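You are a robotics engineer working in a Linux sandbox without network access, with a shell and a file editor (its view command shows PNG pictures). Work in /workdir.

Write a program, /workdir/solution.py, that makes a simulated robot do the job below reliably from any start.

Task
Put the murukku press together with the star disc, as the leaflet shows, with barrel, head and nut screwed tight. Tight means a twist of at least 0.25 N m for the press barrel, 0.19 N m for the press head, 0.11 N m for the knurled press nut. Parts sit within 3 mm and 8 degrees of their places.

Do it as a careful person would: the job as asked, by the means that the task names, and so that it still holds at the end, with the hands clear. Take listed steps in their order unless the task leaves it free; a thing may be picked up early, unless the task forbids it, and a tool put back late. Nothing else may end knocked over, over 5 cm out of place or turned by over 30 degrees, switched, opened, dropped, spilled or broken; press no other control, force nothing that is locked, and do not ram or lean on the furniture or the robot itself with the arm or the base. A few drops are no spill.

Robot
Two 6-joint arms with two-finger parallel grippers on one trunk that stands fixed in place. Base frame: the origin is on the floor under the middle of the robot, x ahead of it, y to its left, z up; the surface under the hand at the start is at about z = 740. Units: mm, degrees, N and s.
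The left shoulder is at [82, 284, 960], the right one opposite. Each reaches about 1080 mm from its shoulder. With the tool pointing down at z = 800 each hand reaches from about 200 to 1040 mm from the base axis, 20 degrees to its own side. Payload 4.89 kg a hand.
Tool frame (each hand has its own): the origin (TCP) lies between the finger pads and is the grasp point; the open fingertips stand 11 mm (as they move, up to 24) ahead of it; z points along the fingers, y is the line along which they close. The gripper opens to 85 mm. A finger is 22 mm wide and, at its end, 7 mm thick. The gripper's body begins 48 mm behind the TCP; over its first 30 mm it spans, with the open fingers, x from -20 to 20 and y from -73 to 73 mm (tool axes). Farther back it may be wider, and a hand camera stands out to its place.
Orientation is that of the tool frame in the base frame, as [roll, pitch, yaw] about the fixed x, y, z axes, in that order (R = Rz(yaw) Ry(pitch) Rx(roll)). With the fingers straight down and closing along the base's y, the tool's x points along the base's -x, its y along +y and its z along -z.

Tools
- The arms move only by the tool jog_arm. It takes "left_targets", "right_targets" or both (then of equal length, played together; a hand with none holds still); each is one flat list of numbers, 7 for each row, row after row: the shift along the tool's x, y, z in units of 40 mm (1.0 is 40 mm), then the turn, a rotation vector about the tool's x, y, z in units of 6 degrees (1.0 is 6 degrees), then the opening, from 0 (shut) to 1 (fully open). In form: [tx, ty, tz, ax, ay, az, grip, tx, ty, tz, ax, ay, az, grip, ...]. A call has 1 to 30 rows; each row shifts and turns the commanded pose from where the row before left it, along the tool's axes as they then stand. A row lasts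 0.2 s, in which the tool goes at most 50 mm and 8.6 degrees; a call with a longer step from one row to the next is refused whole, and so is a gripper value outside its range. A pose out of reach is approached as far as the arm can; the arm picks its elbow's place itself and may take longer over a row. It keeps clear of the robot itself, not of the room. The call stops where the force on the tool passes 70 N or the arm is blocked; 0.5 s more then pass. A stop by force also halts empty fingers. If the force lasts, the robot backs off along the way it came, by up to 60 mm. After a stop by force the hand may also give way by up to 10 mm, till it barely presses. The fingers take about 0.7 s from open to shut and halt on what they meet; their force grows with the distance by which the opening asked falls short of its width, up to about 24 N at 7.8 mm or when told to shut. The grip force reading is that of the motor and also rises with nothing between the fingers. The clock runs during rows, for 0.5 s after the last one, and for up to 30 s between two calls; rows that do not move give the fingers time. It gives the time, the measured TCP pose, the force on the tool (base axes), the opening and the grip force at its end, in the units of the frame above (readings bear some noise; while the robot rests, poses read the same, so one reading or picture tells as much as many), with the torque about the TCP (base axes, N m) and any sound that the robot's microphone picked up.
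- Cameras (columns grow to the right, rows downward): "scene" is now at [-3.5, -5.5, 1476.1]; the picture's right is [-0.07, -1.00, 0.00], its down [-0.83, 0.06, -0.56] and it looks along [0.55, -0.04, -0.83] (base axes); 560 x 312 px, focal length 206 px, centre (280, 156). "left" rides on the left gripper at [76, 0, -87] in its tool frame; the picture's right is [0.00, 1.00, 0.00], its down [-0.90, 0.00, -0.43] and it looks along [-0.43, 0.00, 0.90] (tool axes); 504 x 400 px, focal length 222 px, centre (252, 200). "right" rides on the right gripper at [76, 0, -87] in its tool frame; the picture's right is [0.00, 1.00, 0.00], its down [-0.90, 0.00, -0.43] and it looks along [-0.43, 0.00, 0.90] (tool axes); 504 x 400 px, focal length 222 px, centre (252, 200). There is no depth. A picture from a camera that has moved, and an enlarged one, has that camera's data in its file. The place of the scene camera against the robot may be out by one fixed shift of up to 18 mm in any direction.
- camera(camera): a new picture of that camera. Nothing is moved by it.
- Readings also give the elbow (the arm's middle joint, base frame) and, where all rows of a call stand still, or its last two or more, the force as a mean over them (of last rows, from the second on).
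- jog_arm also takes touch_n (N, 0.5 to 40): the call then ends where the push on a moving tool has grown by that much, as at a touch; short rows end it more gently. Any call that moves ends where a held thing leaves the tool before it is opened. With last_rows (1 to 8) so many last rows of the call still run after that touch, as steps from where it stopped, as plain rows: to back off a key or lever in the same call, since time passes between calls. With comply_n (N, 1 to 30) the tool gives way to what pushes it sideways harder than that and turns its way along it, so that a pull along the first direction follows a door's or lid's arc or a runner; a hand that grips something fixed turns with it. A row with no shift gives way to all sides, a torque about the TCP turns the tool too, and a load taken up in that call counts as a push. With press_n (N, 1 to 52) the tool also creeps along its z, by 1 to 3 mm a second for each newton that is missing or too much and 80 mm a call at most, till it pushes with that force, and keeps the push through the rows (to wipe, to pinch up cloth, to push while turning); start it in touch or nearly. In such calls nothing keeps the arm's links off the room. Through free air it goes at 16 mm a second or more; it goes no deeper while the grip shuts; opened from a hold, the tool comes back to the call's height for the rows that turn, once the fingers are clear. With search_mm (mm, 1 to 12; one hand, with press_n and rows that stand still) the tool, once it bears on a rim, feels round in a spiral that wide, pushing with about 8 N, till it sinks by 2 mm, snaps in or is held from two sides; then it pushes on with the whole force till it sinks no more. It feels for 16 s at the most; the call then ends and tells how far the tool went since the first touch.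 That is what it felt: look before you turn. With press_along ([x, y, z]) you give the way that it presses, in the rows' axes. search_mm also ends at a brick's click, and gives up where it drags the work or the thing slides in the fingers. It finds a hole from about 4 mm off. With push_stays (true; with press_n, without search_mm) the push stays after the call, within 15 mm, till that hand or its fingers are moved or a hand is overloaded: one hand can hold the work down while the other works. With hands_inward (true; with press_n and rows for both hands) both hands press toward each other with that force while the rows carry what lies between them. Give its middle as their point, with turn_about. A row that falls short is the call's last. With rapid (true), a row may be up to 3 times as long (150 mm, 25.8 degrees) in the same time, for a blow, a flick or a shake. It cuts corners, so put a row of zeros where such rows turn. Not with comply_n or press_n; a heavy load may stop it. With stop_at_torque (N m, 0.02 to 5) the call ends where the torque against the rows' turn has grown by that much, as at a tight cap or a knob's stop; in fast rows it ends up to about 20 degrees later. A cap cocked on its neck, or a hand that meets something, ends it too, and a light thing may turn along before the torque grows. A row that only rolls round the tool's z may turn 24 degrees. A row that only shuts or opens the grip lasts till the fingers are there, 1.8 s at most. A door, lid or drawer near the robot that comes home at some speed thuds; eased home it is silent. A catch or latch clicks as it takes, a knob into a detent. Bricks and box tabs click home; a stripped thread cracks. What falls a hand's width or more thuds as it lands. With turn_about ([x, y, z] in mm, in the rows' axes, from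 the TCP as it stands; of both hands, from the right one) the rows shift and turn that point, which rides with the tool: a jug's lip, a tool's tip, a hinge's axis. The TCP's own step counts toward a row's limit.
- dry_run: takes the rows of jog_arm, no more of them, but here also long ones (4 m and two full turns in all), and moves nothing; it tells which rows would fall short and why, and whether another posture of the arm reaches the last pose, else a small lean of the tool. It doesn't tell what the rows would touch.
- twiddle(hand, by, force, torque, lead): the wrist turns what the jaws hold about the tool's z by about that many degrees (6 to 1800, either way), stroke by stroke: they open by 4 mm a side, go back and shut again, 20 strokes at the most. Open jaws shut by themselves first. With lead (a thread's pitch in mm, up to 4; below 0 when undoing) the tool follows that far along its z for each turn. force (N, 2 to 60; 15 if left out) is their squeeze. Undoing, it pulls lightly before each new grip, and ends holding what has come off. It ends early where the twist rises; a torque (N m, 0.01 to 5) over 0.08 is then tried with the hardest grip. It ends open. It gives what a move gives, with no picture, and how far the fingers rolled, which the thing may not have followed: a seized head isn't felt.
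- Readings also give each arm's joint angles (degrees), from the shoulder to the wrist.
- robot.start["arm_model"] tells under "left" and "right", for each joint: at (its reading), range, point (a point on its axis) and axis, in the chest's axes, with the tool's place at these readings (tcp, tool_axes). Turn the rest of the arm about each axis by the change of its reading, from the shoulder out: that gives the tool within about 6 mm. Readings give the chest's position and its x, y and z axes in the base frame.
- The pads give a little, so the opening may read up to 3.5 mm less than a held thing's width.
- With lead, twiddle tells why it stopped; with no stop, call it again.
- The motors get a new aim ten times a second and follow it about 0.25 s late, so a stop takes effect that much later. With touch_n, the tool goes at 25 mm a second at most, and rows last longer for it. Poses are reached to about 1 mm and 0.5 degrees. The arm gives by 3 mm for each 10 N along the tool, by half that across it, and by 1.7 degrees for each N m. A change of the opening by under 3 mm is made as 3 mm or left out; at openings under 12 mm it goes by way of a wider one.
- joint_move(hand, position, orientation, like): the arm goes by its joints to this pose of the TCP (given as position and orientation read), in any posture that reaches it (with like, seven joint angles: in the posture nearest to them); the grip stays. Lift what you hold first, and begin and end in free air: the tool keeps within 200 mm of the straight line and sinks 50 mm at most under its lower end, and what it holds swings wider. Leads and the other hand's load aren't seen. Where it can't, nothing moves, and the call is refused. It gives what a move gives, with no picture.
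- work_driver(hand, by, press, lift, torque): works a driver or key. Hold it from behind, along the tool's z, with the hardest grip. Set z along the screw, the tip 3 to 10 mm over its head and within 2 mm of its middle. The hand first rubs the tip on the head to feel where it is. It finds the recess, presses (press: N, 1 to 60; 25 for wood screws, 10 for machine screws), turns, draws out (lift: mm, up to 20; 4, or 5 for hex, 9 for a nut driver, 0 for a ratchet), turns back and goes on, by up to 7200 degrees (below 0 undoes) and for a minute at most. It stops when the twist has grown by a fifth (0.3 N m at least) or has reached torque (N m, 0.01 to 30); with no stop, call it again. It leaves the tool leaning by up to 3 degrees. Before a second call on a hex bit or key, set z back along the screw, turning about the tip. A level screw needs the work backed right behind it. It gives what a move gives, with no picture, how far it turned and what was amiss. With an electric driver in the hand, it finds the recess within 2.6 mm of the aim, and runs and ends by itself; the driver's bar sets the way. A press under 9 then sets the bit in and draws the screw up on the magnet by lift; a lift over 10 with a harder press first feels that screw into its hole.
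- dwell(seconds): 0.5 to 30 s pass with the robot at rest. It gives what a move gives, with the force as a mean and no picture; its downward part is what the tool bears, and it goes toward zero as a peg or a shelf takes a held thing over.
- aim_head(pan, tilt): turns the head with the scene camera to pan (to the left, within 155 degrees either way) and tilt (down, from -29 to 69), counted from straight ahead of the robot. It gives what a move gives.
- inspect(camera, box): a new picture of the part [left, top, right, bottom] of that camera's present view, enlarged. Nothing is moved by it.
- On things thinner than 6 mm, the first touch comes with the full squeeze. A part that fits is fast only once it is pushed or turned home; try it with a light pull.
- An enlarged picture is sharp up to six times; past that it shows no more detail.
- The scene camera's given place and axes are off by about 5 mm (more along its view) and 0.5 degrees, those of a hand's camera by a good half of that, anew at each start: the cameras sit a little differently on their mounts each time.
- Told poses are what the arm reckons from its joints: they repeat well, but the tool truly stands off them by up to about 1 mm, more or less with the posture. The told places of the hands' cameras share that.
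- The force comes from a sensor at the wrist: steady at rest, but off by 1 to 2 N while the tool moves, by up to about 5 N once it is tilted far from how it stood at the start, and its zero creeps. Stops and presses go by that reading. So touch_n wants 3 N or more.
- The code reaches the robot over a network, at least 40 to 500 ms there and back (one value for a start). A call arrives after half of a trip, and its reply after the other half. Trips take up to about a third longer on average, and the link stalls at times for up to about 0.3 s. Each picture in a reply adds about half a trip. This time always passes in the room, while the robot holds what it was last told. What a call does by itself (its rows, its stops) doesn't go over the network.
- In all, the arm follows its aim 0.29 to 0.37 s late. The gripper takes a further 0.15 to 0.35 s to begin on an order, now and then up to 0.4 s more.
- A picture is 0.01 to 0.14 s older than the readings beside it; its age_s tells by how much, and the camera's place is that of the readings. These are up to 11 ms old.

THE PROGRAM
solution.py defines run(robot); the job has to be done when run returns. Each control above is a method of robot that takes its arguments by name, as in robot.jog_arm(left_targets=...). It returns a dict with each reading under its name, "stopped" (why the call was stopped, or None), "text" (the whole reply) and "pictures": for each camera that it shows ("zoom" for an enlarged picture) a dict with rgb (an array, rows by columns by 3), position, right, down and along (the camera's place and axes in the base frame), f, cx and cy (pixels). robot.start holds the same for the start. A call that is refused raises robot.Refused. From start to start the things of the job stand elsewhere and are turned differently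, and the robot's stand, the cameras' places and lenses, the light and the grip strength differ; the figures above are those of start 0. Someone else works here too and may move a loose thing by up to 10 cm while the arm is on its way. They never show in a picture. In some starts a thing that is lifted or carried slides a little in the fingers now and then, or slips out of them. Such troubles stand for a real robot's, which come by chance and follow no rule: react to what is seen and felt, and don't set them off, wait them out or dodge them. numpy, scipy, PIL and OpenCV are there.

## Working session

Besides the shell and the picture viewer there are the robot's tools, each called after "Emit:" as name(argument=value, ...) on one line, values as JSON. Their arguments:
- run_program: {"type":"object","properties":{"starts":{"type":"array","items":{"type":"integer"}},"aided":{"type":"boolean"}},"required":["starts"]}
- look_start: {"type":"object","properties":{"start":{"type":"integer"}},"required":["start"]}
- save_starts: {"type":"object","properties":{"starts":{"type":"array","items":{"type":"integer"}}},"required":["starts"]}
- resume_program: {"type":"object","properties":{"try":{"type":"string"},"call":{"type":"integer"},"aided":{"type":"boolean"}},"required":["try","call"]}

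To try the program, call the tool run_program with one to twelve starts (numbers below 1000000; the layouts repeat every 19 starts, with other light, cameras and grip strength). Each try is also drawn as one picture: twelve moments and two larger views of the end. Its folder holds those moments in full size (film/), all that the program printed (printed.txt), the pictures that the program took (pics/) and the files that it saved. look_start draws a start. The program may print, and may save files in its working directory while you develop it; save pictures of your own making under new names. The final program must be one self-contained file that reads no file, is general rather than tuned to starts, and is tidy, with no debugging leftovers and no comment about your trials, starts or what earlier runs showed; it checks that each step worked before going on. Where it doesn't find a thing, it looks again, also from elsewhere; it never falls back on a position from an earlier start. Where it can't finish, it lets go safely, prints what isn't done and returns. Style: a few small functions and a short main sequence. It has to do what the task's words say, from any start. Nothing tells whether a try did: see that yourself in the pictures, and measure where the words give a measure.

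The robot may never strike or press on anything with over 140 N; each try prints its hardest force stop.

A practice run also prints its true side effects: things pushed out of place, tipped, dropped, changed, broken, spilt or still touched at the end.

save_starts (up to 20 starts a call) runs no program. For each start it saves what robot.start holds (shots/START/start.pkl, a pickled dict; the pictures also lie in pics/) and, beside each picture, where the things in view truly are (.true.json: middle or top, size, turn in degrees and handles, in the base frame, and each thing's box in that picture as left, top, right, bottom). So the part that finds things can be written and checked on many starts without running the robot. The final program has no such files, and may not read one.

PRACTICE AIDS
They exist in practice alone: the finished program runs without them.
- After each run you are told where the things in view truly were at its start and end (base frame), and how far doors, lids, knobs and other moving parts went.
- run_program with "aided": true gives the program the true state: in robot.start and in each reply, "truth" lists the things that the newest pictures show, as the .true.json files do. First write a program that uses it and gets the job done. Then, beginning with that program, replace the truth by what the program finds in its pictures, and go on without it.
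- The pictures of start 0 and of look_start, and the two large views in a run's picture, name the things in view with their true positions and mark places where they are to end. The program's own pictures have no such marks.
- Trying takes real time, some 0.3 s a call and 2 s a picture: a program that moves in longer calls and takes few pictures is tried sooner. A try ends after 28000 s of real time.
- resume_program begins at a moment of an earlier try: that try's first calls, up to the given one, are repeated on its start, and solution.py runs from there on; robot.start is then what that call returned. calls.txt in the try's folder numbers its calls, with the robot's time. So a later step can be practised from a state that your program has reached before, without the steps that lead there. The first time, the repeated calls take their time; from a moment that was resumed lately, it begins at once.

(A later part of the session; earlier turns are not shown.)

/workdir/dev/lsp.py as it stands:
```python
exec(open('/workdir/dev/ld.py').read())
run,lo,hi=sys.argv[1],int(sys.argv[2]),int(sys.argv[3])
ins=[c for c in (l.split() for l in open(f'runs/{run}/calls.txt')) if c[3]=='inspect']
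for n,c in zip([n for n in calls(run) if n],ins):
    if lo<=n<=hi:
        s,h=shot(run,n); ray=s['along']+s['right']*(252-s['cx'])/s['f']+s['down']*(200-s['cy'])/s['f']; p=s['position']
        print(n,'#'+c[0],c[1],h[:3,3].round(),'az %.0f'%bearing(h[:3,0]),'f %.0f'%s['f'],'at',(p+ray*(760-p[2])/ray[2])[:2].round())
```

Emit:
run_program(starts=[95,96,97,98,99,100,101,102])

```text
start 95: the program ran to its end; ended at 1550 s after 1129 calls; force stops 0; side effects: none; picture: runs/064_start95/film.png
truly, at the start (base frame, mm): press ring middle [532.0, -63.0, 749.0], turned -107.0 degrees; star disc middle [395.0, 285.0, 758.0], turned 90.0 degrees; press piston middle [522.0, 185.0, 763.0], turned -77.0 degrees; press crank middle [353.0, -382.0, 759.0], turned 23.0 degrees; press washer middle [485.0, 235.0, 757.0], turned 90.0 degrees; crank grip middle [309.0, -326.0, 754.0], turned -150.0 degrees; press barrel middle [604.0, 335.0, 772.0], turned -165.0 degrees; press head middle [485.0, 361.0, 765.0], turned -136.0 degrees; knurled press nut middle [595.0, -342.0, 757.0], turned 47.0 degrees; press disc board middle [480.0, 285.0, 748.0], turned -90.0 degrees; ribbon disc middle [395.0, 375.0, 758.0], turned 90.0 degrees; sieve disc middle [395.0, 195.0, 758.0], turned 90.0 degrees; murukku press leaflet middle [789.0, 207.0, 873.0], turned -95.0 degrees; towel middle [748.0, -164.0, 763.0], its own corners [[807.0, -182.0, 741.0], [778.0, -259.0, 741.0], [778.0, -248.0, 750.0], [782.0, -48.0, 741.0]], 23% lying open; press crank board middle [484.0, -299.0, 744.0], turned -93.0 degrees
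truly, at the end (base frame, mm): press ring middle [523.0, 35.0, 749.0], turned 2.0 degrees; star disc middle [524.0, 36.0, 745.0], turned -162.0 degrees; press piston middle [523.0, 35.0, 761.0], turned -127.0 degrees; press crank middle [529.0, 12.0, 909.0], turned -77.0 degrees; press washer middle [524.0, 36.0, 903.0], turned 111.0 degrees; crank grip middle [535.0, -15.0, 916.0], turned -150.0 degrees; press barrel middle [523.0, 35.0, 791.0], turned -156.0 degrees; press head middle [523.0, 35.0, 869.0], turned 104.0 degrees; knurled press nut middle [523.0, 35.0, 913.0], turned -73.0 degrees; press crank board middle [484.0, -299.0, 744.0], turned -93.0 degrees; press disc board middle [480.0, 285.0, 748.0], turned -90.0 degrees; ribbon disc middle [395.0, 375.0, 758.0], turned 90.0 degrees; sieve disc middle [395.0, 195.0, 758.0], turned 90.0 degrees; towel middle [748.0, -164.0, 763.0], its own corners [[807.0, -182.0, 741.0], [778.0, -259.0, 741.0], [778.0, -248.0, 750.0], [782.0, -48.0, 741.0]], 23% lying open; murukku press leaflet middle [789.0, 207.0, 873.0], turned -95.0 degrees
fit_part (barrel): the barrel slipped out of the fingers
fit_part (barrel): the barrel slipped out of the fingers
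fit_part (barrel): the barrel slipped out of the fingers
The barrel is tightened to 0.41 N m.
The head is tightened to 0.34 N m.
fit_part (nut): the nut slipped out of the fingers
The nut is tightened to 0.17 N m.
Done.

start 96: the program ran to its end; ended at 1247 s after 883 calls; force stops 0; side effects: none; picture: runs/064_start96/film.png
truly, at the start (base frame, mm): press ring middle [389.0, 6.0, 749.0], turned -58.0 degrees; star disc middle [299.0, 239.0, 758.0], turned 88.0 degrees; press piston middle [507.0, 131.0, 763.0], turned 26.0 degrees; press crank middle [367.0, -385.0, 767.0], turned -43.0 degrees; crank grip middle [541.0, -384.0, 762.0], turned -49.0 degrees; press barrel middle [500.0, 207.0, 772.0], turned -111.0 degrees; press head middle [375.0, 292.0, 765.0], turned 113.0 degrees; knurled press nut middle [455.0, -377.0, 757.0], turned 95.0 degrees; murukku press leaflet middle [751.0, 145.0, 873.0], turned -86.0 degrees; towel middle [698.0, -214.0, 763.0], its own corners [[757.0, -232.0, 741.0], [728.0, -309.0, 741.0], [728.0, -298.0, 750.0], [732.0, -98.0, 741.0]], 23% lying open; press crank board middle [412.0, -368.0, 744.0], turned -109.0 degrees; press disc board middle [384.0, 236.0, 748.0], turned -92.0 degrees
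truly, at the end (base frame, mm): press ring middle [431.0, -6.0, 749.0], turned -5.0 degrees; press piston middle [430.0, -6.0, 761.0], turned -86.0 degrees; press crank middle [436.0, -29.0, 909.0], turned -78.0 degrees; crank grip middle [442.0, -56.0, 916.0], turned -48.0 degrees; press barrel middle [431.0, -6.0, 791.0], turned 125.0 degrees; press head middle [431.0, -6.0, 869.0], turned -39.0 degrees; knurled press nut middle [431.0, -6.0, 914.0], turned -17.0 degrees; press crank board middle [412.0, -368.0, 744.0], turned -109.0 degrees; press disc board middle [384.0, 236.0, 748.0], turned -92.0 degrees; ribbon disc middle [302.0, 329.0, 758.0], turned 88.0 degrees; towel middle [698.0, -214.0, 763.0], its own corners [[757.0, -232.0, 741.0], [728.0, -309.0, 741.0], [728.0, -298.0, 750.0], [732.0, -98.0, 741.0]], 23% lying open; sieve disc middle [296.0, 149.0, 758.0], turned 88.0 degrees; murukku press leaflet middle [751.0, 145.0, 873.0], turned -86.0 degrees
The barrel is tightened to 0.36 N m.
The head is tightened to 0.33 N m.
The nut is tightened to 0.16 N m.
Done.

start 97: the program ran to its end; ended at 1516 s after 806 calls; force stops 0; side effects: none; picture: runs/064_start97/film.png
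truly, at the start (base frame, mm): press ring middle [678.0, 42.0, 749.0], turned -92.0 degrees; star disc middle [590.0, 293.0, 758.0], turned 89.0 degrees; press piston middle [832.0, 175.0, 761.0], turned 91.0 degrees; press crank middle [712.0, -311.0, 767.0], turned 124.0 degrees; press washer middle [679.0, 241.0, 757.0], turned 89.0 degrees; crank grip middle [529.0, -321.0, 762.0], turned -76.0 degrees; press barrel middle [769.0, 300.0, 772.0], turned -34.0 degrees; press head middle [687.0, 341.0, 765.0], turned -41.0 degrees; knurled press nut middle [625.0, -342.0, 757.0], turned 163.0 degrees; sieve disc middle [588.0, 203.0, 758.0], turned 89.0 degrees; ribbon disc middle [593.0, 383.0, 758.0], turned 89.0 degrees; press disc board middle [675.0, 291.0, 748.0], turned -91.0 degrees; press crank board middle [673.0, -319.0, 744.0], turned -106.0 degrees
truly, at the end (base frame, mm): press ring middle [733.0, 20.0, 749.0], turned -110.0 degrees; star disc middle [733.0, 19.0, 745.0], turned 64.0 degrees; press piston middle [733.0, 20.0, 761.0], turned -109.0 degrees; press crank middle [738.0, -3.0, 909.0], turned -79.0 degrees; press washer middle [734.0, 21.0, 903.0], turned 121.0 degrees; crank grip middle [744.0, -31.0, 916.0], turned -74.0 degrees; press barrel middle [733.0, 20.0, 791.0], turned 141.0 degrees; press head middle [733.0, 20.0, 869.0], turned -37.0 degrees; ribbon disc middle [593.0, 383.0, 758.0], turned 89.0 degrees; sieve disc middle [588.0, 203.0, 758.0], turned 89.0 degrees; press crank board middle [673.0, -319.0, 744.0], turned -106.0 degrees; press disc board middle [675.0, 291.0, 748.0], turned -91.0 degrees
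set_ring (ring): the ring has been moved
The barrel is tightened to 0.48 N m.
screw (head): the right hand closed to 0 mm instead of 22 mm
The head is tightened to 0.35 N m.
The nut is tightened to 0.18 N m.
Done.

start 98: the program ran to its end; ended at 1614 s after 1102 calls; force stops 0; side effects: none; picture: runs/064_start98/film.png
truly, at the start (base frame, mm): press ring middle [479.0, -92.0, 749.0], turned 150.0 degrees; star disc middle [345.0, 185.0, 758.0], turned 90.0 degrees; press piston middle [428.0, 32.0, 760.0], turned 134.0 degrees; press crank middle [373.0, -491.0, 759.0], turned 27.0 degrees; crank grip middle [436.0, -480.0, 754.0], turned 106.0 degrees; press barrel middle [522.0, 244.0, 772.0], turned 136.0 degrees; press head middle [243.0, 66.0, 761.0], turned 99.0 degrees; knurled press nut middle [468.0, -353.0, 757.0], turned -82.0 degrees; murukku press leaflet middle [731.0, 146.0, 873.0], turned -98.0 degrees; towel middle [698.0, -264.0, 763.0], its own corners [[757.0, -281.0, 741.0], [728.0, -358.0, 741.0], [728.0, -348.0, 750.0], [732.0, -147.0, 741.0]], 23% lying open; press crank board middle [409.0, -368.0, 744.0], turned -95.0 degrees; press disc board middle [430.0, 185.0, 748.0], turned -90.0 degrees; ribbon disc middle [345.0, 275.0, 758.0], turned 90.0 degrees
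truly, at the end (base frame, mm): press ring middle [482.0, -63.0, 749.0], turned 104.0 degrees; press crank middle [488.0, -85.0, 909.0], turned -76.0 degrees; crank grip middle [494.0, -113.0, 916.0], turned 107.0 degrees; press barrel middle [482.0, -63.0, 791.0], turned 67.0 degrees; press head middle [482.0, -63.0, 869.0], turned -152.0 degrees; knurled press nut middle [482.0, -63.0, 914.0], turned -101.0 degrees; press crank board middle [408.0, -367.0, 744.0], turned -94.0 degrees; press disc board middle [430.0, 185.0, 748.0], turned -90.0 degrees; ribbon disc middle [345.0, 275.0, 758.0], turned 90.0 degrees; sieve disc middle [345.0, 95.0, 758.0], turned 90.0 degrees; towel middle [698.0, -264.0, 763.0], its own corners [[757.0, -281.0, 741.0], [728.0, -358.0, 741.0], [728.0, -348.0, 750.0], [732.0, -147.0, 741.0]], 23% lying open; murukku press leaflet middle [731.0, 146.0, 873.0], turned -98.0 degrees
The barrel is tightened to 0.37 N m.
The head is tightened to 0.36 N m.
fit_part (nut): the nut slipped out of the fingers
fit_part (nut): the nut does not go into its place
The nut is tightened to 0.17 N m.
Done.

start 99: the program ran to its end; ended at 1202 s after 854 calls; force stops 0; side effects: none; picture: runs/064_start99/film.png
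truly, at the start (base frame, mm): press ring middle [507.0, 4.0, 749.0], turned -122.0 degrees; star disc middle [374.0, 288.0, 758.0], turned 95.0 degrees; press piston middle [443.0, 198.0, 763.0], turned -169.0 degrees; press crank middle [402.0, -248.0, 767.0], turned 60.0 degrees; press washer middle [468.0, 245.0, 757.0], turned 95.0 degrees; crank grip middle [599.0, -299.0, 762.0], turned -172.0 degrees; press barrel middle [547.0, 311.0, 772.0], turned 42.0 degrees; press head middle [463.0, 364.0, 765.0], turned 59.0 degrees; knurled press nut middle [327.0, -305.0, 757.0], turned -71.0 degrees; murukku press leaflet middle [758.0, 232.0, 873.0], turned -93.0 degrees; press disc board middle [459.0, 295.0, 748.0], turned -85.0 degrees; press crank board middle [459.0, -294.0, 744.0], turned -80.0 degrees; towel middle [748.0, -164.0, 763.0], its own corners [[807.0, -182.0, 741.0], [778.0, -259.0, 741.0], [778.0, -248.0, 750.0], [782.0, -48.0, 741.0]], 23% lying open; ribbon disc middle [367.0, 377.0, 758.0], turned 95.0 degrees; sieve disc middle [382.0, 198.0, 758.0], turned 95.0 degrees
truly, at the end (base frame, mm): press ring middle [508.0, 40.0, 749.0], turned -154.0 degrees; press crank middle [509.0, 17.0, 909.0], turned -87.0 degrees; crank grip middle [511.0, -11.0, 916.0], turned -173.0 degrees; press barrel middle [508.0, 40.0, 791.0], turned -160.0 degrees; press head middle [508.0, 40.0, 869.0], turned -52.0 degrees; knurled press nut middle [508.0, 40.0, 914.0], turned 179.0 degrees; press crank board middle [459.0, -294.0, 744.0], turned -80.0 degrees; press disc board middle [459.0, 295.0, 748.0], turned -85.0 degrees; ribbon disc middle [367.0, 377.0, 758.0], turned 95.0 degrees; sieve disc middle [382.0, 198.0, 758.0], turned 95.0 degrees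; murukku press leaflet middle [758.0, 232.0, 873.0], turned -93.0 degrees; towel middle [748.0, -164.0, 763.0], its own corners [[807.0, -182.0, 741.0], [778.0, -259.0, 741.0], [778.0, -248.0, 750.0], [782.0, -48.0, 741.0]], 23% lying open
The barrel is tightened to 0.45 N m.
The head is tightened to 0.36 N m.
The nut is tightened to 0.15 N m.
Done.

start 100: the program ran to its end; ended at 1300 s after 754 calls; force stops 0; side effects: none; picture: runs/064_start100/film.png
truly, at the start (base frame, mm): press ring middle [566.0, -28.0, 749.0], turned -78.0 degrees; star disc middle [477.0, 287.0, 758.0], turned 92.0 degrees; press piston middle [620.0, 226.0, 763.0], turned 92.0 degrees; press crank middle [568.0, -276.0, 767.0], turned -38.0 degrees; press washer middle [569.0, 240.0, 757.0], turned 92.0 degrees; crank grip middle [698.0, -296.0, 762.0], turned 166.0 degrees; press barrel middle [641.0, 296.0, 772.0], turned -77.0 degrees; press head middle [674.0, 373.0, 765.0], turned -65.0 degrees; knurled press nut middle [489.0, -333.0, 757.0], turned 35.0 degrees; press disc board middle [562.0, 290.0, 748.0], turned -88.0 degrees; murukku press leaflet middle [854.0, 223.0, 873.0], turned -86.0 degrees; sieve disc middle [480.0, 197.0, 758.0], turned 92.0 degrees; ribbon disc middle [474.0, 377.0, 758.0], turned 92.0 degrees; press crank board middle [574.0, -288.0, 744.0], turned -98.0 degrees; towel middle [848.0, -164.0, 763.0], its own corners [[907.0, -182.0, 741.0], [878.0, -259.0, 741.0], [878.0, -248.0, 750.0], [882.0, -48.0, 741.0]], 23% lying open
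truly, at the end (base frame, mm): press ring middle [614.0, 36.0, 749.0], turned 53.0 degrees; star disc middle [614.0, 36.0, 745.0], turned -138.0 degrees; press piston middle [613.0, 37.0, 761.0], turned 14.0 degrees; press crank middle [619.0, 13.0, 909.0], turned -78.0 degrees; press washer middle [614.0, 37.0, 903.0], turned 160.0 degrees; crank grip middle [624.0, -14.0, 916.0], turned 166.0 degrees; press barrel middle [614.0, 36.0, 791.0], turned -154.0 degrees; press head middle [614.0, 36.0, 869.0], turned 82.0 degrees; ribbon disc middle [474.0, 377.0, 758.0], turned 92.0 degrees; press crank board middle [574.0, -288.0, 744.0], turned -98.0 degrees; press disc board middle [562.0, 290.0, 748.0], turned -88.0 degrees; sieve disc middle [480.0, 197.0, 758.0], turned 92.0 degrees; murukku press leaflet middle [854.0, 223.0, 873.0], turned -86.0 degrees; towel middle [848.0, -164.0, 763.0], its own corners [[907.0, -182.0, 741.0], [878.0, -259.0, 741.0], [878.0, -248.0, 750.0], [882.0, -48.0, 741.0]], 23% lying open
The barrel is tightened to 0.50 N m.
The head is tightened to 0.34 N m.
The nut is tightened to 0.18 N m.
Done.

start 101: the program ran to its end; ended at 1553 s after 961 calls; force stops 0; side effects: none; picture: runs/064_start101/film.png
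truly, at the start (base frame, mm): press ring middle [463.0, -30.0, 749.0], turned -88.0 degrees; star disc middle [358.0, 232.0, 758.0], turned 92.0 degrees; press piston middle [519.0, 162.0, 763.0], turned -67.0 degrees; press crank middle [499.0, -443.0, 759.0], turned 110.0 degrees; press washer middle [450.0, 186.0, 757.0], turned 92.0 degrees; crank grip middle [287.0, -292.0, 762.0], turned 13.0 degrees; press barrel middle [541.0, 261.0, 772.0], turned -95.0 degrees; press head middle [441.0, 251.0, 765.0], turned -110.0 degrees; knurled press nut middle [497.0, -281.0, 757.0], turned 83.0 degrees; towel middle [698.0, -214.0, 763.0], its own corners [[757.0, -232.0, 741.0], [728.0, -309.0, 741.0], [728.0, -298.0, 750.0], [732.0, -98.0, 741.0]], 23% lying open; murukku press leaflet middle [745.0, 170.0, 873.0], turned -87.0 degrees; press disc board middle [443.0, 236.0, 748.0], turned -88.0 degrees; press crank board middle [435.0, -284.0, 744.0], turned -75.0 degrees; sieve disc middle [362.0, 142.0, 758.0], turned 92.0 degrees; ribbon disc middle [355.0, 322.0, 758.0], turned 92.0 degrees
truly, at the end (base frame, mm): press ring middle [491.0, -21.0, 749.0], turned 171.0 degrees; star disc middle [491.0, -21.0, 745.0], turned -11.0 degrees; press piston middle [491.0, -21.0, 761.0], turned 41.0 degrees; press crank middle [496.0, -43.0, 909.0], turned -77.0 degrees; press washer middle [491.0, -20.0, 903.0], turned -144.0 degrees; crank grip middle [503.0, -71.0, 916.0], turned 14.0 degrees; press barrel middle [491.0, -21.0, 791.0], turned -118.0 degrees; press head middle [491.0, -21.0, 869.0], turned -101.0 degrees; knurled press nut middle [491.0, -21.0, 913.0], turned 6.0 degrees; press disc board middle [443.0, 236.0, 748.0], turned -88.0 degrees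; press crank board middle [435.0, -284.0, 744.0], turned -75.0 degrees; ribbon disc middle [355.0, 322.0, 758.0], turned 92.0 degrees; sieve disc middle [362.0, 142.0, 758.0], turned 92.0 degrees; towel middle [698.0, -214.0, 763.0], its own corners [[757.0, -232.0, 741.0], [728.0, -309.0, 741.0], [728.0, -298.0, 750.0], [732.0, -98.0, 741.0]], 23% lying open; murukku press leaflet middle [745.0, 170.0, 873.0], turned -87.0 degrees
The barrel is tightened to 0.36 N m.
The head is tightened to 0.34 N m.
fit_part (nut): the nut slipped out of the fingers
The nut is tightened to 0.20 N m.
Done.

start 102: the program ran to its end; ended at 651 s after 491 calls; force stops 0; side effects: none; picture: runs/064_start102/film.png
truly, at the start (base frame, mm): press ring middle [485.0, -46.0, 749.0], turned 12.0 degrees; star disc middle [345.0, 235.0, 758.0], turned 90.0 degrees; press piston middle [452.0, 82.0, 760.0], turned 3.0 degrees; press crank middle [483.0, -454.0, 759.0], turned 16.0 degrees; press washer middle [435.0, 185.0, 757.0], turned 90.0 degrees; crank grip middle [410.0, -283.0, 762.0], turned 105.0 degrees; press barrel middle [563.0, 208.0, 772.0], turned -108.0 degrees; press head middle [476.0, 340.0, 765.0], turned 93.0 degrees; knurled press nut middle [342.0, -279.0, 757.0], turned -144.0 degrees; murukku press leaflet middle [754.0, 163.0, 873.0], turned -91.0 degrees; towel middle [698.0, -214.0, 763.0], its own corners [[757.0, -232.0, 741.0], [728.0, -309.0, 741.0], [728.0, -298.0, 750.0], [732.0, -98.0, 741.0]], 23% lying open; press disc board middle [430.0, 235.0, 748.0], turned -90.0 degrees; ribbon disc middle [345.0, 325.0, 758.0], turned 90.0 degrees; sieve disc middle [345.0, 145.0, 758.0], turned 90.0 degrees; press crank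 board middle [446.0, -325.0, 744.0], turned -93.0 degrees
truly, at the end (base frame, mm): press ring middle [475.0, -15.0, 749.0], turned 13.0 degrees; star disc middle [345.0, 235.0, 758.0], turned 90.0 degrees; press piston middle [452.0, 82.0, 760.0], turned 3.0 degrees; press crank middle [483.0, -454.0, 759.0], turned 16.0 degrees; press washer middle [435.0, 185.0, 757.0], turned 90.0 degrees; crank grip middle [410.0, -283.0, 762.0], turned 105.0 degrees; press barrel middle [563.0, 208.0, 772.0], turned -108.0 degrees; press head middle [476.0, 340.0, 765.0], turned 93.0 degrees; knurled press nut middle [342.0, -279.0, 757.0], turned -144.0 degrees; press crank board middle [446.0, -325.0, 744.0], turned -93.0 degrees; press disc board middle [430.0, 235.0, 748.0], turned -90.0 degrees; ribbon disc middle [345.0, 325.0, 758.0], turned 90.0 degrees; sieve disc middle [345.0, 145.0, 758.0], turned 90.0 degrees; towel middle [698.0, -214.0, 763.0], its own corners [[757.0, -232.0, 741.0], [728.0, -309.0, 741.0], [728.0, -298.0, 750.0], [732.0, -98.0, 741.0]], 23% lying open; murukku press leaflet middle [754.0, 163.0, 873.0], turned -91.0 degrees
set_ring (ring): the ring is not where it was put
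set_ring (ring): the ring is not where it was put
set_ring (ring): the ring is not where it was put
set_ring (ring): the ring is not where it was put
set_ring (ring): the ring is not where it was put
set_ring (ring): the ring is not where it was put
set_ring (ring): the ring is not where it was put
Not done: set_ring (ring), fit_part (star disc), fit_part (barrel), screw (barrel), fit_part (piston), fit_part (head), screw (head), fit_part (crank), fit_part (washer), fit_part (nut), screw (nut), fit_part (grip)
```

```bash
cd /workdir && python dev/lsp.py 064_start102 0 60 2>&1 | head -70; cat dev/see.py; cat dev/vision.py dev/search.py
```

```text
2 #2 1.4 [ 670.  216. 1020.] az -180 f 370 at [681.  69.]
3 #3 1.6 [ 670.  216. 1021.] az -180 f 370 at [681. 364.]
5 #5 3.2 [ 579.  166. 1020.] az -180 f 370 at [561.  18.]
6 #6 3.4 [ 579.  166. 1020.] az -180 f 370 at [560. 313.]
8 #8 5.1 [ 480.  216. 1020.] az -180 f 370 at [417.  65.]
10 #9 5.2 [ 480.  216. 1019.] az -180 f 370 at [416. 366.]
12 #11 6.9 [ 399.  166. 1022.] az 180 f 370 at [310.  12.]
13 #12 7.0 [ 399.  166. 1022.] az 180 f 370 at [311. 322.]
15 #14 9.2 [ 669. -204. 1021.] az -180 f 370 at [ 683. -352.]
16 #15 9.3 [ 669. -204. 1021.] az -180 f 370 at [682. -56.]
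19 #17 11.0 [ 579. -254. 1020.] az -180 f 370 at [ 559. -401.]
20 #18 11.1 [ 579. -254. 1020.] az -180 f 370 at [ 558. -106.]
22 #20 12.8 [ 479. -205. 1021.] az -180 f 370 at [ 416. -359.]
23 #21 12.9 [ 479. -205. 1021.] az -180 f 370 at [415. -56.]
25 #23 14.6 [ 399. -253. 1021.] az -180 f 370 at [ 311. -406.]
26 #24 14.8 [ 399. -253. 1021.] az -180 f 370 at [310. -98.]
29 #26 17.4 [ 500.  171. 1000.] az 180 f 222 at [859. 170.]
37 #32 52.9 [514. -17. 830.] az -180 f 222 at [513. -17.]
38 #33 53.1 [514. -17. 830.] az -180 f 658 at [485. -45.]
40 #35 54.6 [513. -75. 830.] az -180 f 222 at [512. -75.]
41 #36 54.7 [513. -75. 831.] az -180 f 662 at [485. -47.]
49 #43 59.6 [489. -46. 802.] az -180 f 753 at [483. -47.]
exec(open('/workdir/dev/ld.py').read())
run=sys.argv[1]; ims=[]
for n in map(int,sys.argv[2:]):
    s,h=shot(run,n); im=cv2.resize((255*(s['rgb'][...,::-1]/255.)**.8).astype(np.uint8),(420,333)); cv2.putText(im,str(n),(5,20),0,.7,(0,255,0),2); ims.append(im)
ims+=[ims[0]*0]*(-len(ims)%4)
cv2.imwrite('/tmp/o.png',np.vstack([np.hstack(ims[i:i+4]) for i in range(0,len(ims),4)]))

# ---------------------------------------------------------------- seeing

def table_tint(shots):
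    """The colour of the table top, which is the commonest bright one in these pictures."""
    rgb = np.vstack([cv2.GaussianBlur(shot["rgb"], (0, 0), 2)[:300:4, ::4].reshape(-1, 3) for shot in shots]) + 2.0
    blue = np.log(rgb[:, 2] / rgb[:, 0])
    counts, levels = np.histogram(blue, np.arange(-0.8, 0.3, 0.01), weights=rgb[:, 2] ** 2)
    commonest = levels[np.convolve(counts, [1, 2, 3, 2, 1], "same").argmax()] + 0.005
    tint = np.median(rgb[np.abs(blue - commonest) < 0.02], axis=0)
    return np.float32(tint / tint.mean())


def table_blue(blue, shot):
    """The table's own blueness round each pixel: less in warm light, and more in the shade.

    The white leaflet would pass for shade, so that is allowed for only well to its right."""
    shrink = np.clip((shot["position"][2] - TABLE) / shot["f"] / 8, 0.02, 0.12)
    small = cv2.resize(blue, None, fx=shrink, fy=shrink, interpolation=cv2.INTER_AREA)
    most = np.clip(percentile_filter(small, 50, 21), 0, 0.15) if shot["position"][1] < -180 else 0
    return cv2.resize(np.clip(percentile_filter(small, 70, 15), -0.1, most), blue.shape[::-1])


class Picture:
    """A picture from a hand's camera, reduced to the parts' colours and to its edges."""

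    def __init__(self, shot, hand, error, tint, covers):
        self.shot, self.hand, self.covers = shot, hand, covers
        self.rgb = shot["rgb"] / tint
        r, g, b = np.moveaxis(np.log(cv2.GaussianBlur(self.rgb, (0, 0), 1.7) + 3), 2, 0)
        blue = b - r - table_blue(b - r, shot)
        pale = np.minimum((blue - 0.03) / 0.05, (g - np.percentile(g, 80) + 1.1) / 0.3)
        self.colours = np.clip([(g - b - 0.4) / 0.2, (r - g - 0.5) / 0.2, pale], 0, 1)
        self.mount(error)

    def mount(self, error):
        """Place the camera, given the error of its mount (shift and turn in the tool's axes)."""
        R, shot = self.hand[:3, :3], self.shot
        self.eye = shot["position"] + R @ error[:3]
        self.axes = np.array([shot["right"], shot["down"], shot["along"]]) @ turn(R @ error[3:]).T

    def project(self, points):
        """Pixel positions as complex numbers."""
        q = (points - self.eye) @ self.axes.T
        centre = self.shot["cx"] - 0.5 + 1j * (self.shot["cy"] - 0.5)
        return centre + self.shot["f"] * (q[..., 0] + 1j * q[..., 1]) / np.maximum(q[..., 2], 5)

    def scale(self, point):
        return self.shot["f"] / max((point - self.eye) @ self.axes[2], 5)

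    def free(self, covers):
        """A mask of the picture without its border and without the hulls of these sets of points."""
        mask = np.pad(np.ones(np.subtract(self.rgb.shape[:2], 4), np.uint8), 2)
        for uv in map(self.project, covers):
            cv2.fillConvexPoly(mask, cv2.convexHull(np.c_[uv.real, uv.imag].astype(np.int32)), 0)
        return mask

    @lru_cache(10)
    def layers(self, blur):
        """Maps of each colour's edges (their doubled direction), of each colour, of any, and of the free view."""
        light = np.log(cv2.GaussianBlur(self.rgb, (0, 0), blur) + 15)
        slope = (cv2.Sobel(light, -1, 1, 0) + 1j * cv2.Sobel(light, -1, 0, 1)) * (blur / 8)
        around = np.ones((2 * int(2 * blur) + 1,) * 2, np.uint8)
        free = cv2.erode(self.free(self.covers), around)
        brass, red = (cv2.dilate(colour, around) for colour in self.colours[:2])
        common, power = slope.sum(2) / 3, (slope.real ** 2 + slope.imag ** 2).sum(2)
        square, edges = (slope ** 2).sum(2), []
        for gate, shading in zip((brass, red, 1 - 0.7 * np.maximum(brass, red)), (0.2, 0.5, 1.0)):
            shade = 3 * (1 - shading ** 2) * common ** 2
            strength = np.sqrt(np.abs(power - np.abs(shade))) + 1e-6
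            gain = free * (0.15 + 0.85 * gate) / strength / (cv2.dilate(strength, around) + 0.03)
            edges.append((square - shade) * gain)
        return np.array([*edges, *self.colours * free, self.colours.max(0) * free, free], np.complex64)

    def patches(self, part, known):
        """The places on the table behind patches of the part's colour and size that no known thing explains."""
        covers = [apply(T, piece.points) for thing, T in known for piece in thing.pieces]
        free = cv2.erode(self.free(self.covers + covers), np.ones((5, 5), np.uint8))
        _, _, stats, middles = cv2.connectedComponentsWithStats(free * (self.colours[part.colour] > 0.5))
        rays = np.c_[(middles - [self.shot["cx"], self.shot["cy"]]) / self.shot["f"], np.ones(len(middles))] @ self.axes
        depths = (TABLE + 20 - self.eye[2]) / rays[:, 2]
        areas = stats[:, 4] * (depths / self.shot["f"]) ** 2
        spots = self.eye + rays * depths[:, None]
        return spots[(areas > part.patch) & (areas < 12000) & (depths > 0) & in_work_area(spots)]

    def pixels(self, uv):
        return tuple(np.clip(np.rint(at).astype(int), 0, size - 1)
                     for at, size in zip((uv.imag, uv.real), self.rgb.shape))

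    def sample(self, blur, layers, uv):
        return self.layers(min(1, 1.5, 2.2, 3.2, key=lambda level: abs(level - blur)))[(layers, *self.pixels(uv))]

    def brightness(self, points):
        return self.rgb[self.pixels(self.project(points))].sum(1) + 1

    def shows(self, points):
        """The share of these points that lie in the free view."""
        return self.sample(1, -1, self.project(points)).real.mean()

    def outline(self, part, T, others=()):
        """A part's visible edge points, their pixels, their normals in the picture and their colours."""
        points, along, colours = part.edges(T, self.eye, others)
        uv = self.project(apply(T, points))
        normals = 1j * (self.project(apply(T, points + 0.1 * along)) - uv) + 1e-9
        return points, uv, normals / np.abs(normals), colours

    def silhouette(self, part, T):
        """Points that the part covers, their colours, and points just around these (in the part's frame)."""
        eye = apply(np.linalg.inv(T), self.eye)
        ray = unit(part.middle - eye)
        ticks = np.linspace(-1.4, 1.4, 29) * part.size
        grid = part.middle + box(ticks, ticks, [0]) @ np.linalg.svd([ray])[2][[1, 2, 0]]
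        behind = grid + unit(grid - eye) * part.size
        colours = np.full(len(grid), -1)
        for piece in reversed(part.pieces):
            colours[piece.hides(behind, eye)] = piece.colour
        inside = colours >= 0
        around = cv2.dilate(inside.reshape(29, 29).astype(np.uint8), np.ones((5, 5), np.uint8)).ravel() > inside
        return grid[inside], colours[inside], grid[around]


def nudge(T, change, about):
    """T shifted by change[:3] and turned by change[3:] about one of its own points."""
    centre = apply(T, about)
    return pose(centre + change[:3], turn(change[3:])) @ pose(-centre) @ T


def edge_offsets(picture, part, T, reach, others=()):
    """Where the picture's edges lie off the part's outline, within about reach mm."""
    scale = picture.scale(apply(T, part.middle))
    blur, spread = np.clip(reach * scale / 2.5, 1, 3), max(reach * scale, 1.2)
    points, uv, normals, colours = picture.outline(part, T, others)
    steps = np.linspace(-2.5, 2.5, 21) * spread
    found = picture.sample(blur, colours[:, None], uv[:, None] + normals[:, None] * steps)
    match = np.maximum((found / normals[:, None] ** 2).real, 0)
    weights = match ** 3 * np.exp(-0.5 * (steps / spread) ** 2)
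    total = weights.sum(1) + 1e-6
    free = picture.sample(blur, -1, uv).real > 0
    support = (match * np.exp(-0.5 * (steps / spread) ** 2)).max(1)
    return points[free], normals[free], (weights @ steps / total)[free], support[free], scale


def slopes(function, size):
    return np.array([(function(0.01 * step) - function(-0.01 * step)) / 0.02 for step in np.eye(size)]).T


def fit(part, T, pictures, doubt, others=(), reach=2.5, axes=np.eye(3)):
    """Pull a part's pose onto the pictures' edges; returns it with the share of the outline that is borne out.

    doubt holds how far T may be off: shifts along the axes in mm and turns about them in degrees."""
    scaled = np.kron(np.eye(2), axes) / doubt
    first, change, prior = T, np.zeros(6), scaled @ scaled.T

    def across(picture, points, normals, change):
        return (picture.project(apply(nudge(first, change, part.middle), points)) / normals).real

    for reach in np.r_[np.geomspace(reach, 0.4, 9), 0.35, 0.35, 0.35]:
        T, A, b, supports = nudge(first, change, part.middle), prior.copy(), -prior @ change, []
        for picture in pictures:
            points, normals, offsets, support, scale = edge_offsets(picture, part, T, reach, others)
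            J = slopes(lambda d: across(picture, points, normals, change + d), 6)
            weighted = J.T * support ** 2 / (4 * (reach * scale) ** 2 + 4)
            A, b = A + weighted @ J, b + 1.5 * weighted @ offsets
            supports.append(support)
        change = change + np.linalg.solve(A, b)
    supports = np.concatenate(supports)
    return nudge(first, change, part.middle), supports.sum() / (len(supports) + 10)


def calibrate(part, T, pictures):
    """The error of a hand camera's mount, from pictures of one resting part taken with the hand turned."""
    state = np.zeros(12)
    prior = np.diag(1 / np.square([4, 4, 4, 0.4, 0.4, 0.4, 5, 5, 0.3, 0.3, 0.3, 0.3]))

    def across(picture, points, normals, state):
        picture.mount(state[:6])
        return (picture.project(apply(nudge(T, state[6:], part.middle), points)) / normals).real

    for reach in np.r_[np.geomspace(3, 0.4, 14), [0.35] * 6]:
        place, A, b = nudge(T, state[6:], part.middle), prior.copy(), -prior @ state
        for picture in pictures:
            picture.mount(state[:6])
            points, normals, offsets, support, scale = edge_offsets(picture, part, place, reach)
            J = slopes(lambda d: across(picture, points, normals, state + d), 12)
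            weighted = J.T * support ** 2 / (4 * (reach * scale) ** 2 + 4)
            A, b = A + weighted @ J, b + 1.5 * weighted @ offsets
        state = state + np.linalg.solve(A, b)
    return state[:6], nudge(T, state[6:], part.middle)

def rests(part, slant, fineness):
    """The ways a part may lie at this slant, with its middle over the origin and its lowest point at height 0."""
    sine = np.sin(np.radians(np.linalg.norm(slant) % 180))
    first, last = (-16, 17) if part is LEAFLET else (0, 360 if sine else part.period)
    for yaw in np.arange(first, last + 0.1, 80 * fineness / part.size / (1 if part.period else sine or 1)):
        T = pose(R=turn(UP, yaw) @ turn(slant)) @ pose(-part.middle)
        yield pose(-UP * apply(T, part.points)[:, 2].min()) @ T


def some(items, count=50):
    return items[np.linspace(0, len(items) - 1, min(count, len(items))).astype(int)]


def sweep(part, T, pictures, shifts, step):
    """How well the pictures' edges and colours bear out the part at T, moved by each of these small shifts."""
    sums = np.zeros((3, 2, len(shifts)))
    for picture in pictures:
        points, _, normals, colours = picture.outline(part, T)
        inside, fills, around = picture.silhouette(part, T)
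        blur = np.clip(0.55 * step * picture.scale(T[:3, 3]), 1, 4)
        tests = [(points, colours, normals ** 2), (inside, fills + 3, 1 + 0 * fills), (around, [6], [1])]
        for total, (points, layers, expected) in zip(sums, tests):
            uv = picture.project(apply(T, some(points))[:, None] + shifts)
            total[0] += (picture.sample(blur, some(np.c_[layers]), uv) / some(np.c_[expected])).real.mean(0)
            total[1] += picture.sample(blur, -1, uv).real.mean(0)
    edges, inside, around = sums[:, 0] / np.maximum(sums[:, 1], [[0.8], [0.6], [0.1]])
    mirror = part.shiny and tilt(T) < 45  # a standing barrel takes on the table's colour
    return np.maximum(edges + 0.1, 0) * np.maximum(2 * edges - 0.25 if mirror else inside - around, 0)


def search(part, pictures, centre, half, step, floors, others=()):
    """The likeliest pose of a part that rests within half of centre, with its merit."""
    ticks, poses = np.arange(-half, half + 0.1, step), []
    shifts = box(ticks, ticks, floors) - UP * floors[0]
    for slant, sinking in [*product(part.slants, [9]), *product(part.falls * part.upset, [3])]:
        found = []
        for rest in rests(part, slant, step):
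            T = moved(rest, [*centre[:2], floors[0]])
            scores = sweep(part, T, pictures, shifts, step)
            found.append((scores.max(), moved(T, shifts[scores.argmax()])))
        found = [T for score, T in sorted(found, key=lambda item: -item[0])[:25] if score > 0.08]
        for T in apart(found, lambda T: apply(T, part.size * (X if part is CRANK else UP)), 8)[:3 + 3 * part.upset]:
            T, _ = fit(part, T, pictures, [4, 4, 4, 5, 5, 5], others, 3)
            if floors[0] - sinking < apply(T, part.points)[:, 2].min() < floors[-1] + 9:
                poses.append(T)
    rate = nut_merit if part is NUT and part.upset else merit
    return max([(0, None)] + [(rate(part, T, pictures), T) for T in poses], key=lambda item: item[0])


def apart(items, place, gap):
    """The items without those that lie within gap of an earlier one."""
    kept = []
    for item in items:
        if all(np.linalg.norm(place(item) - place(other)) > gap for other in kept):
            kept.append(item)
    return kept


def merit(part, T, pictures):
    return sweep(part, T, pictures, np.zeros((1, 3)), 1)[0]


def nut_merit(nut, T, pictures):
    """The nut's edges look alike from all sides: its silhouette and its dark hole tell how it lies."""
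    scores, circle = [], unit(nut.points * [1, 1, 0])
    for picture in pictures:
        hull = picture.free([]) - picture.free([apply(T, nut.points)])
        brass = picture.colours[BRASS] * (1 - picture.free([apply(T, 2 * nut.points - nut.middle)]))
        hole, face = (picture.brightness(apply(T, radius * circle)) for radius in (2, 4.5))
        odds = np.clip(np.percentile(face / hole, 25) / 1.35, 0.8, 1.2) if tilt(T) > 135 else 1
        scores.append(0.7 * odds * ((hull * brass).sum() / np.maximum(hull, brass).sum()) ** 2)
    return np.mean(scores)


def level(part, T):
    """The same pose, but upright if it nearly is, and a round part turned about its axis so that its y is level."""
    slant = tilt(T) * (tilt(T) > 5)
    if slant and part.period:
        return T
    yaw = bearing(T[:3, 2]) if slant else bearing(T[:3, 0]) * bool(part.period)
    return pose(apply(T, part.middle), turn(UP, yaw) @ turn(Y, slant)) @ pose(-part.middle)


def overlap(part, T, other, place):
    """Whether the middle of either thing lies on the other, seen from above."""
    pairs = (apply(T, part.points), apply(place, other.middle)), (apply(place, other.points), apply(T, part.middle))
    return any(cv2.pointPolygonTest(cv2.convexHull(np.float32(points[:, :2])), middle[:2].tolist(), False) > 0
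               for points, middle in pairs)


def finds(part, pictures, known, last):
    """The poses that a part may have behind the patches which no known thing explains, with their merits."""
    spots = [spot for picture in pictures for spot in picture.patches(part, known)]
    areas = [(spot, 0.7 * part.size + 8) for spot in apart(spots, lambda spot: spot, 0.3 * part.size + 5)]
    for spot, half in areas + ([(last[:3, 3], 110)] if part is BARREL and last is not None else []):
        room = spot + part.size * box(*[np.linspace(-1, 1, 5)] * 2, [0])
        best = sorted(pictures, key=lambda picture: -picture.shows(room) - 0.2 * picture.scale(spot))
        seeing = [picture for picture in apart(best, lambda picture: picture.eye, 10)[:2] if picture.shows(room) > 0.4]
        step = np.clip(part.size / 10, 1.5, 4)
        floors = np.arange(TABLE - 1, (POST if part in (DISC, WASHER, *SPARES) else BOARD) + 5, 2 * step)
        score, T = search(part, seeing, spot, half, step, floors)
        if score > 0.1 and in_work_area(T[:3, 3]):
            yield score * (0.4 + 0.3 * sum(picture.shows(apply(T, part.points)) ** 2 for picture in seeing)), T
```

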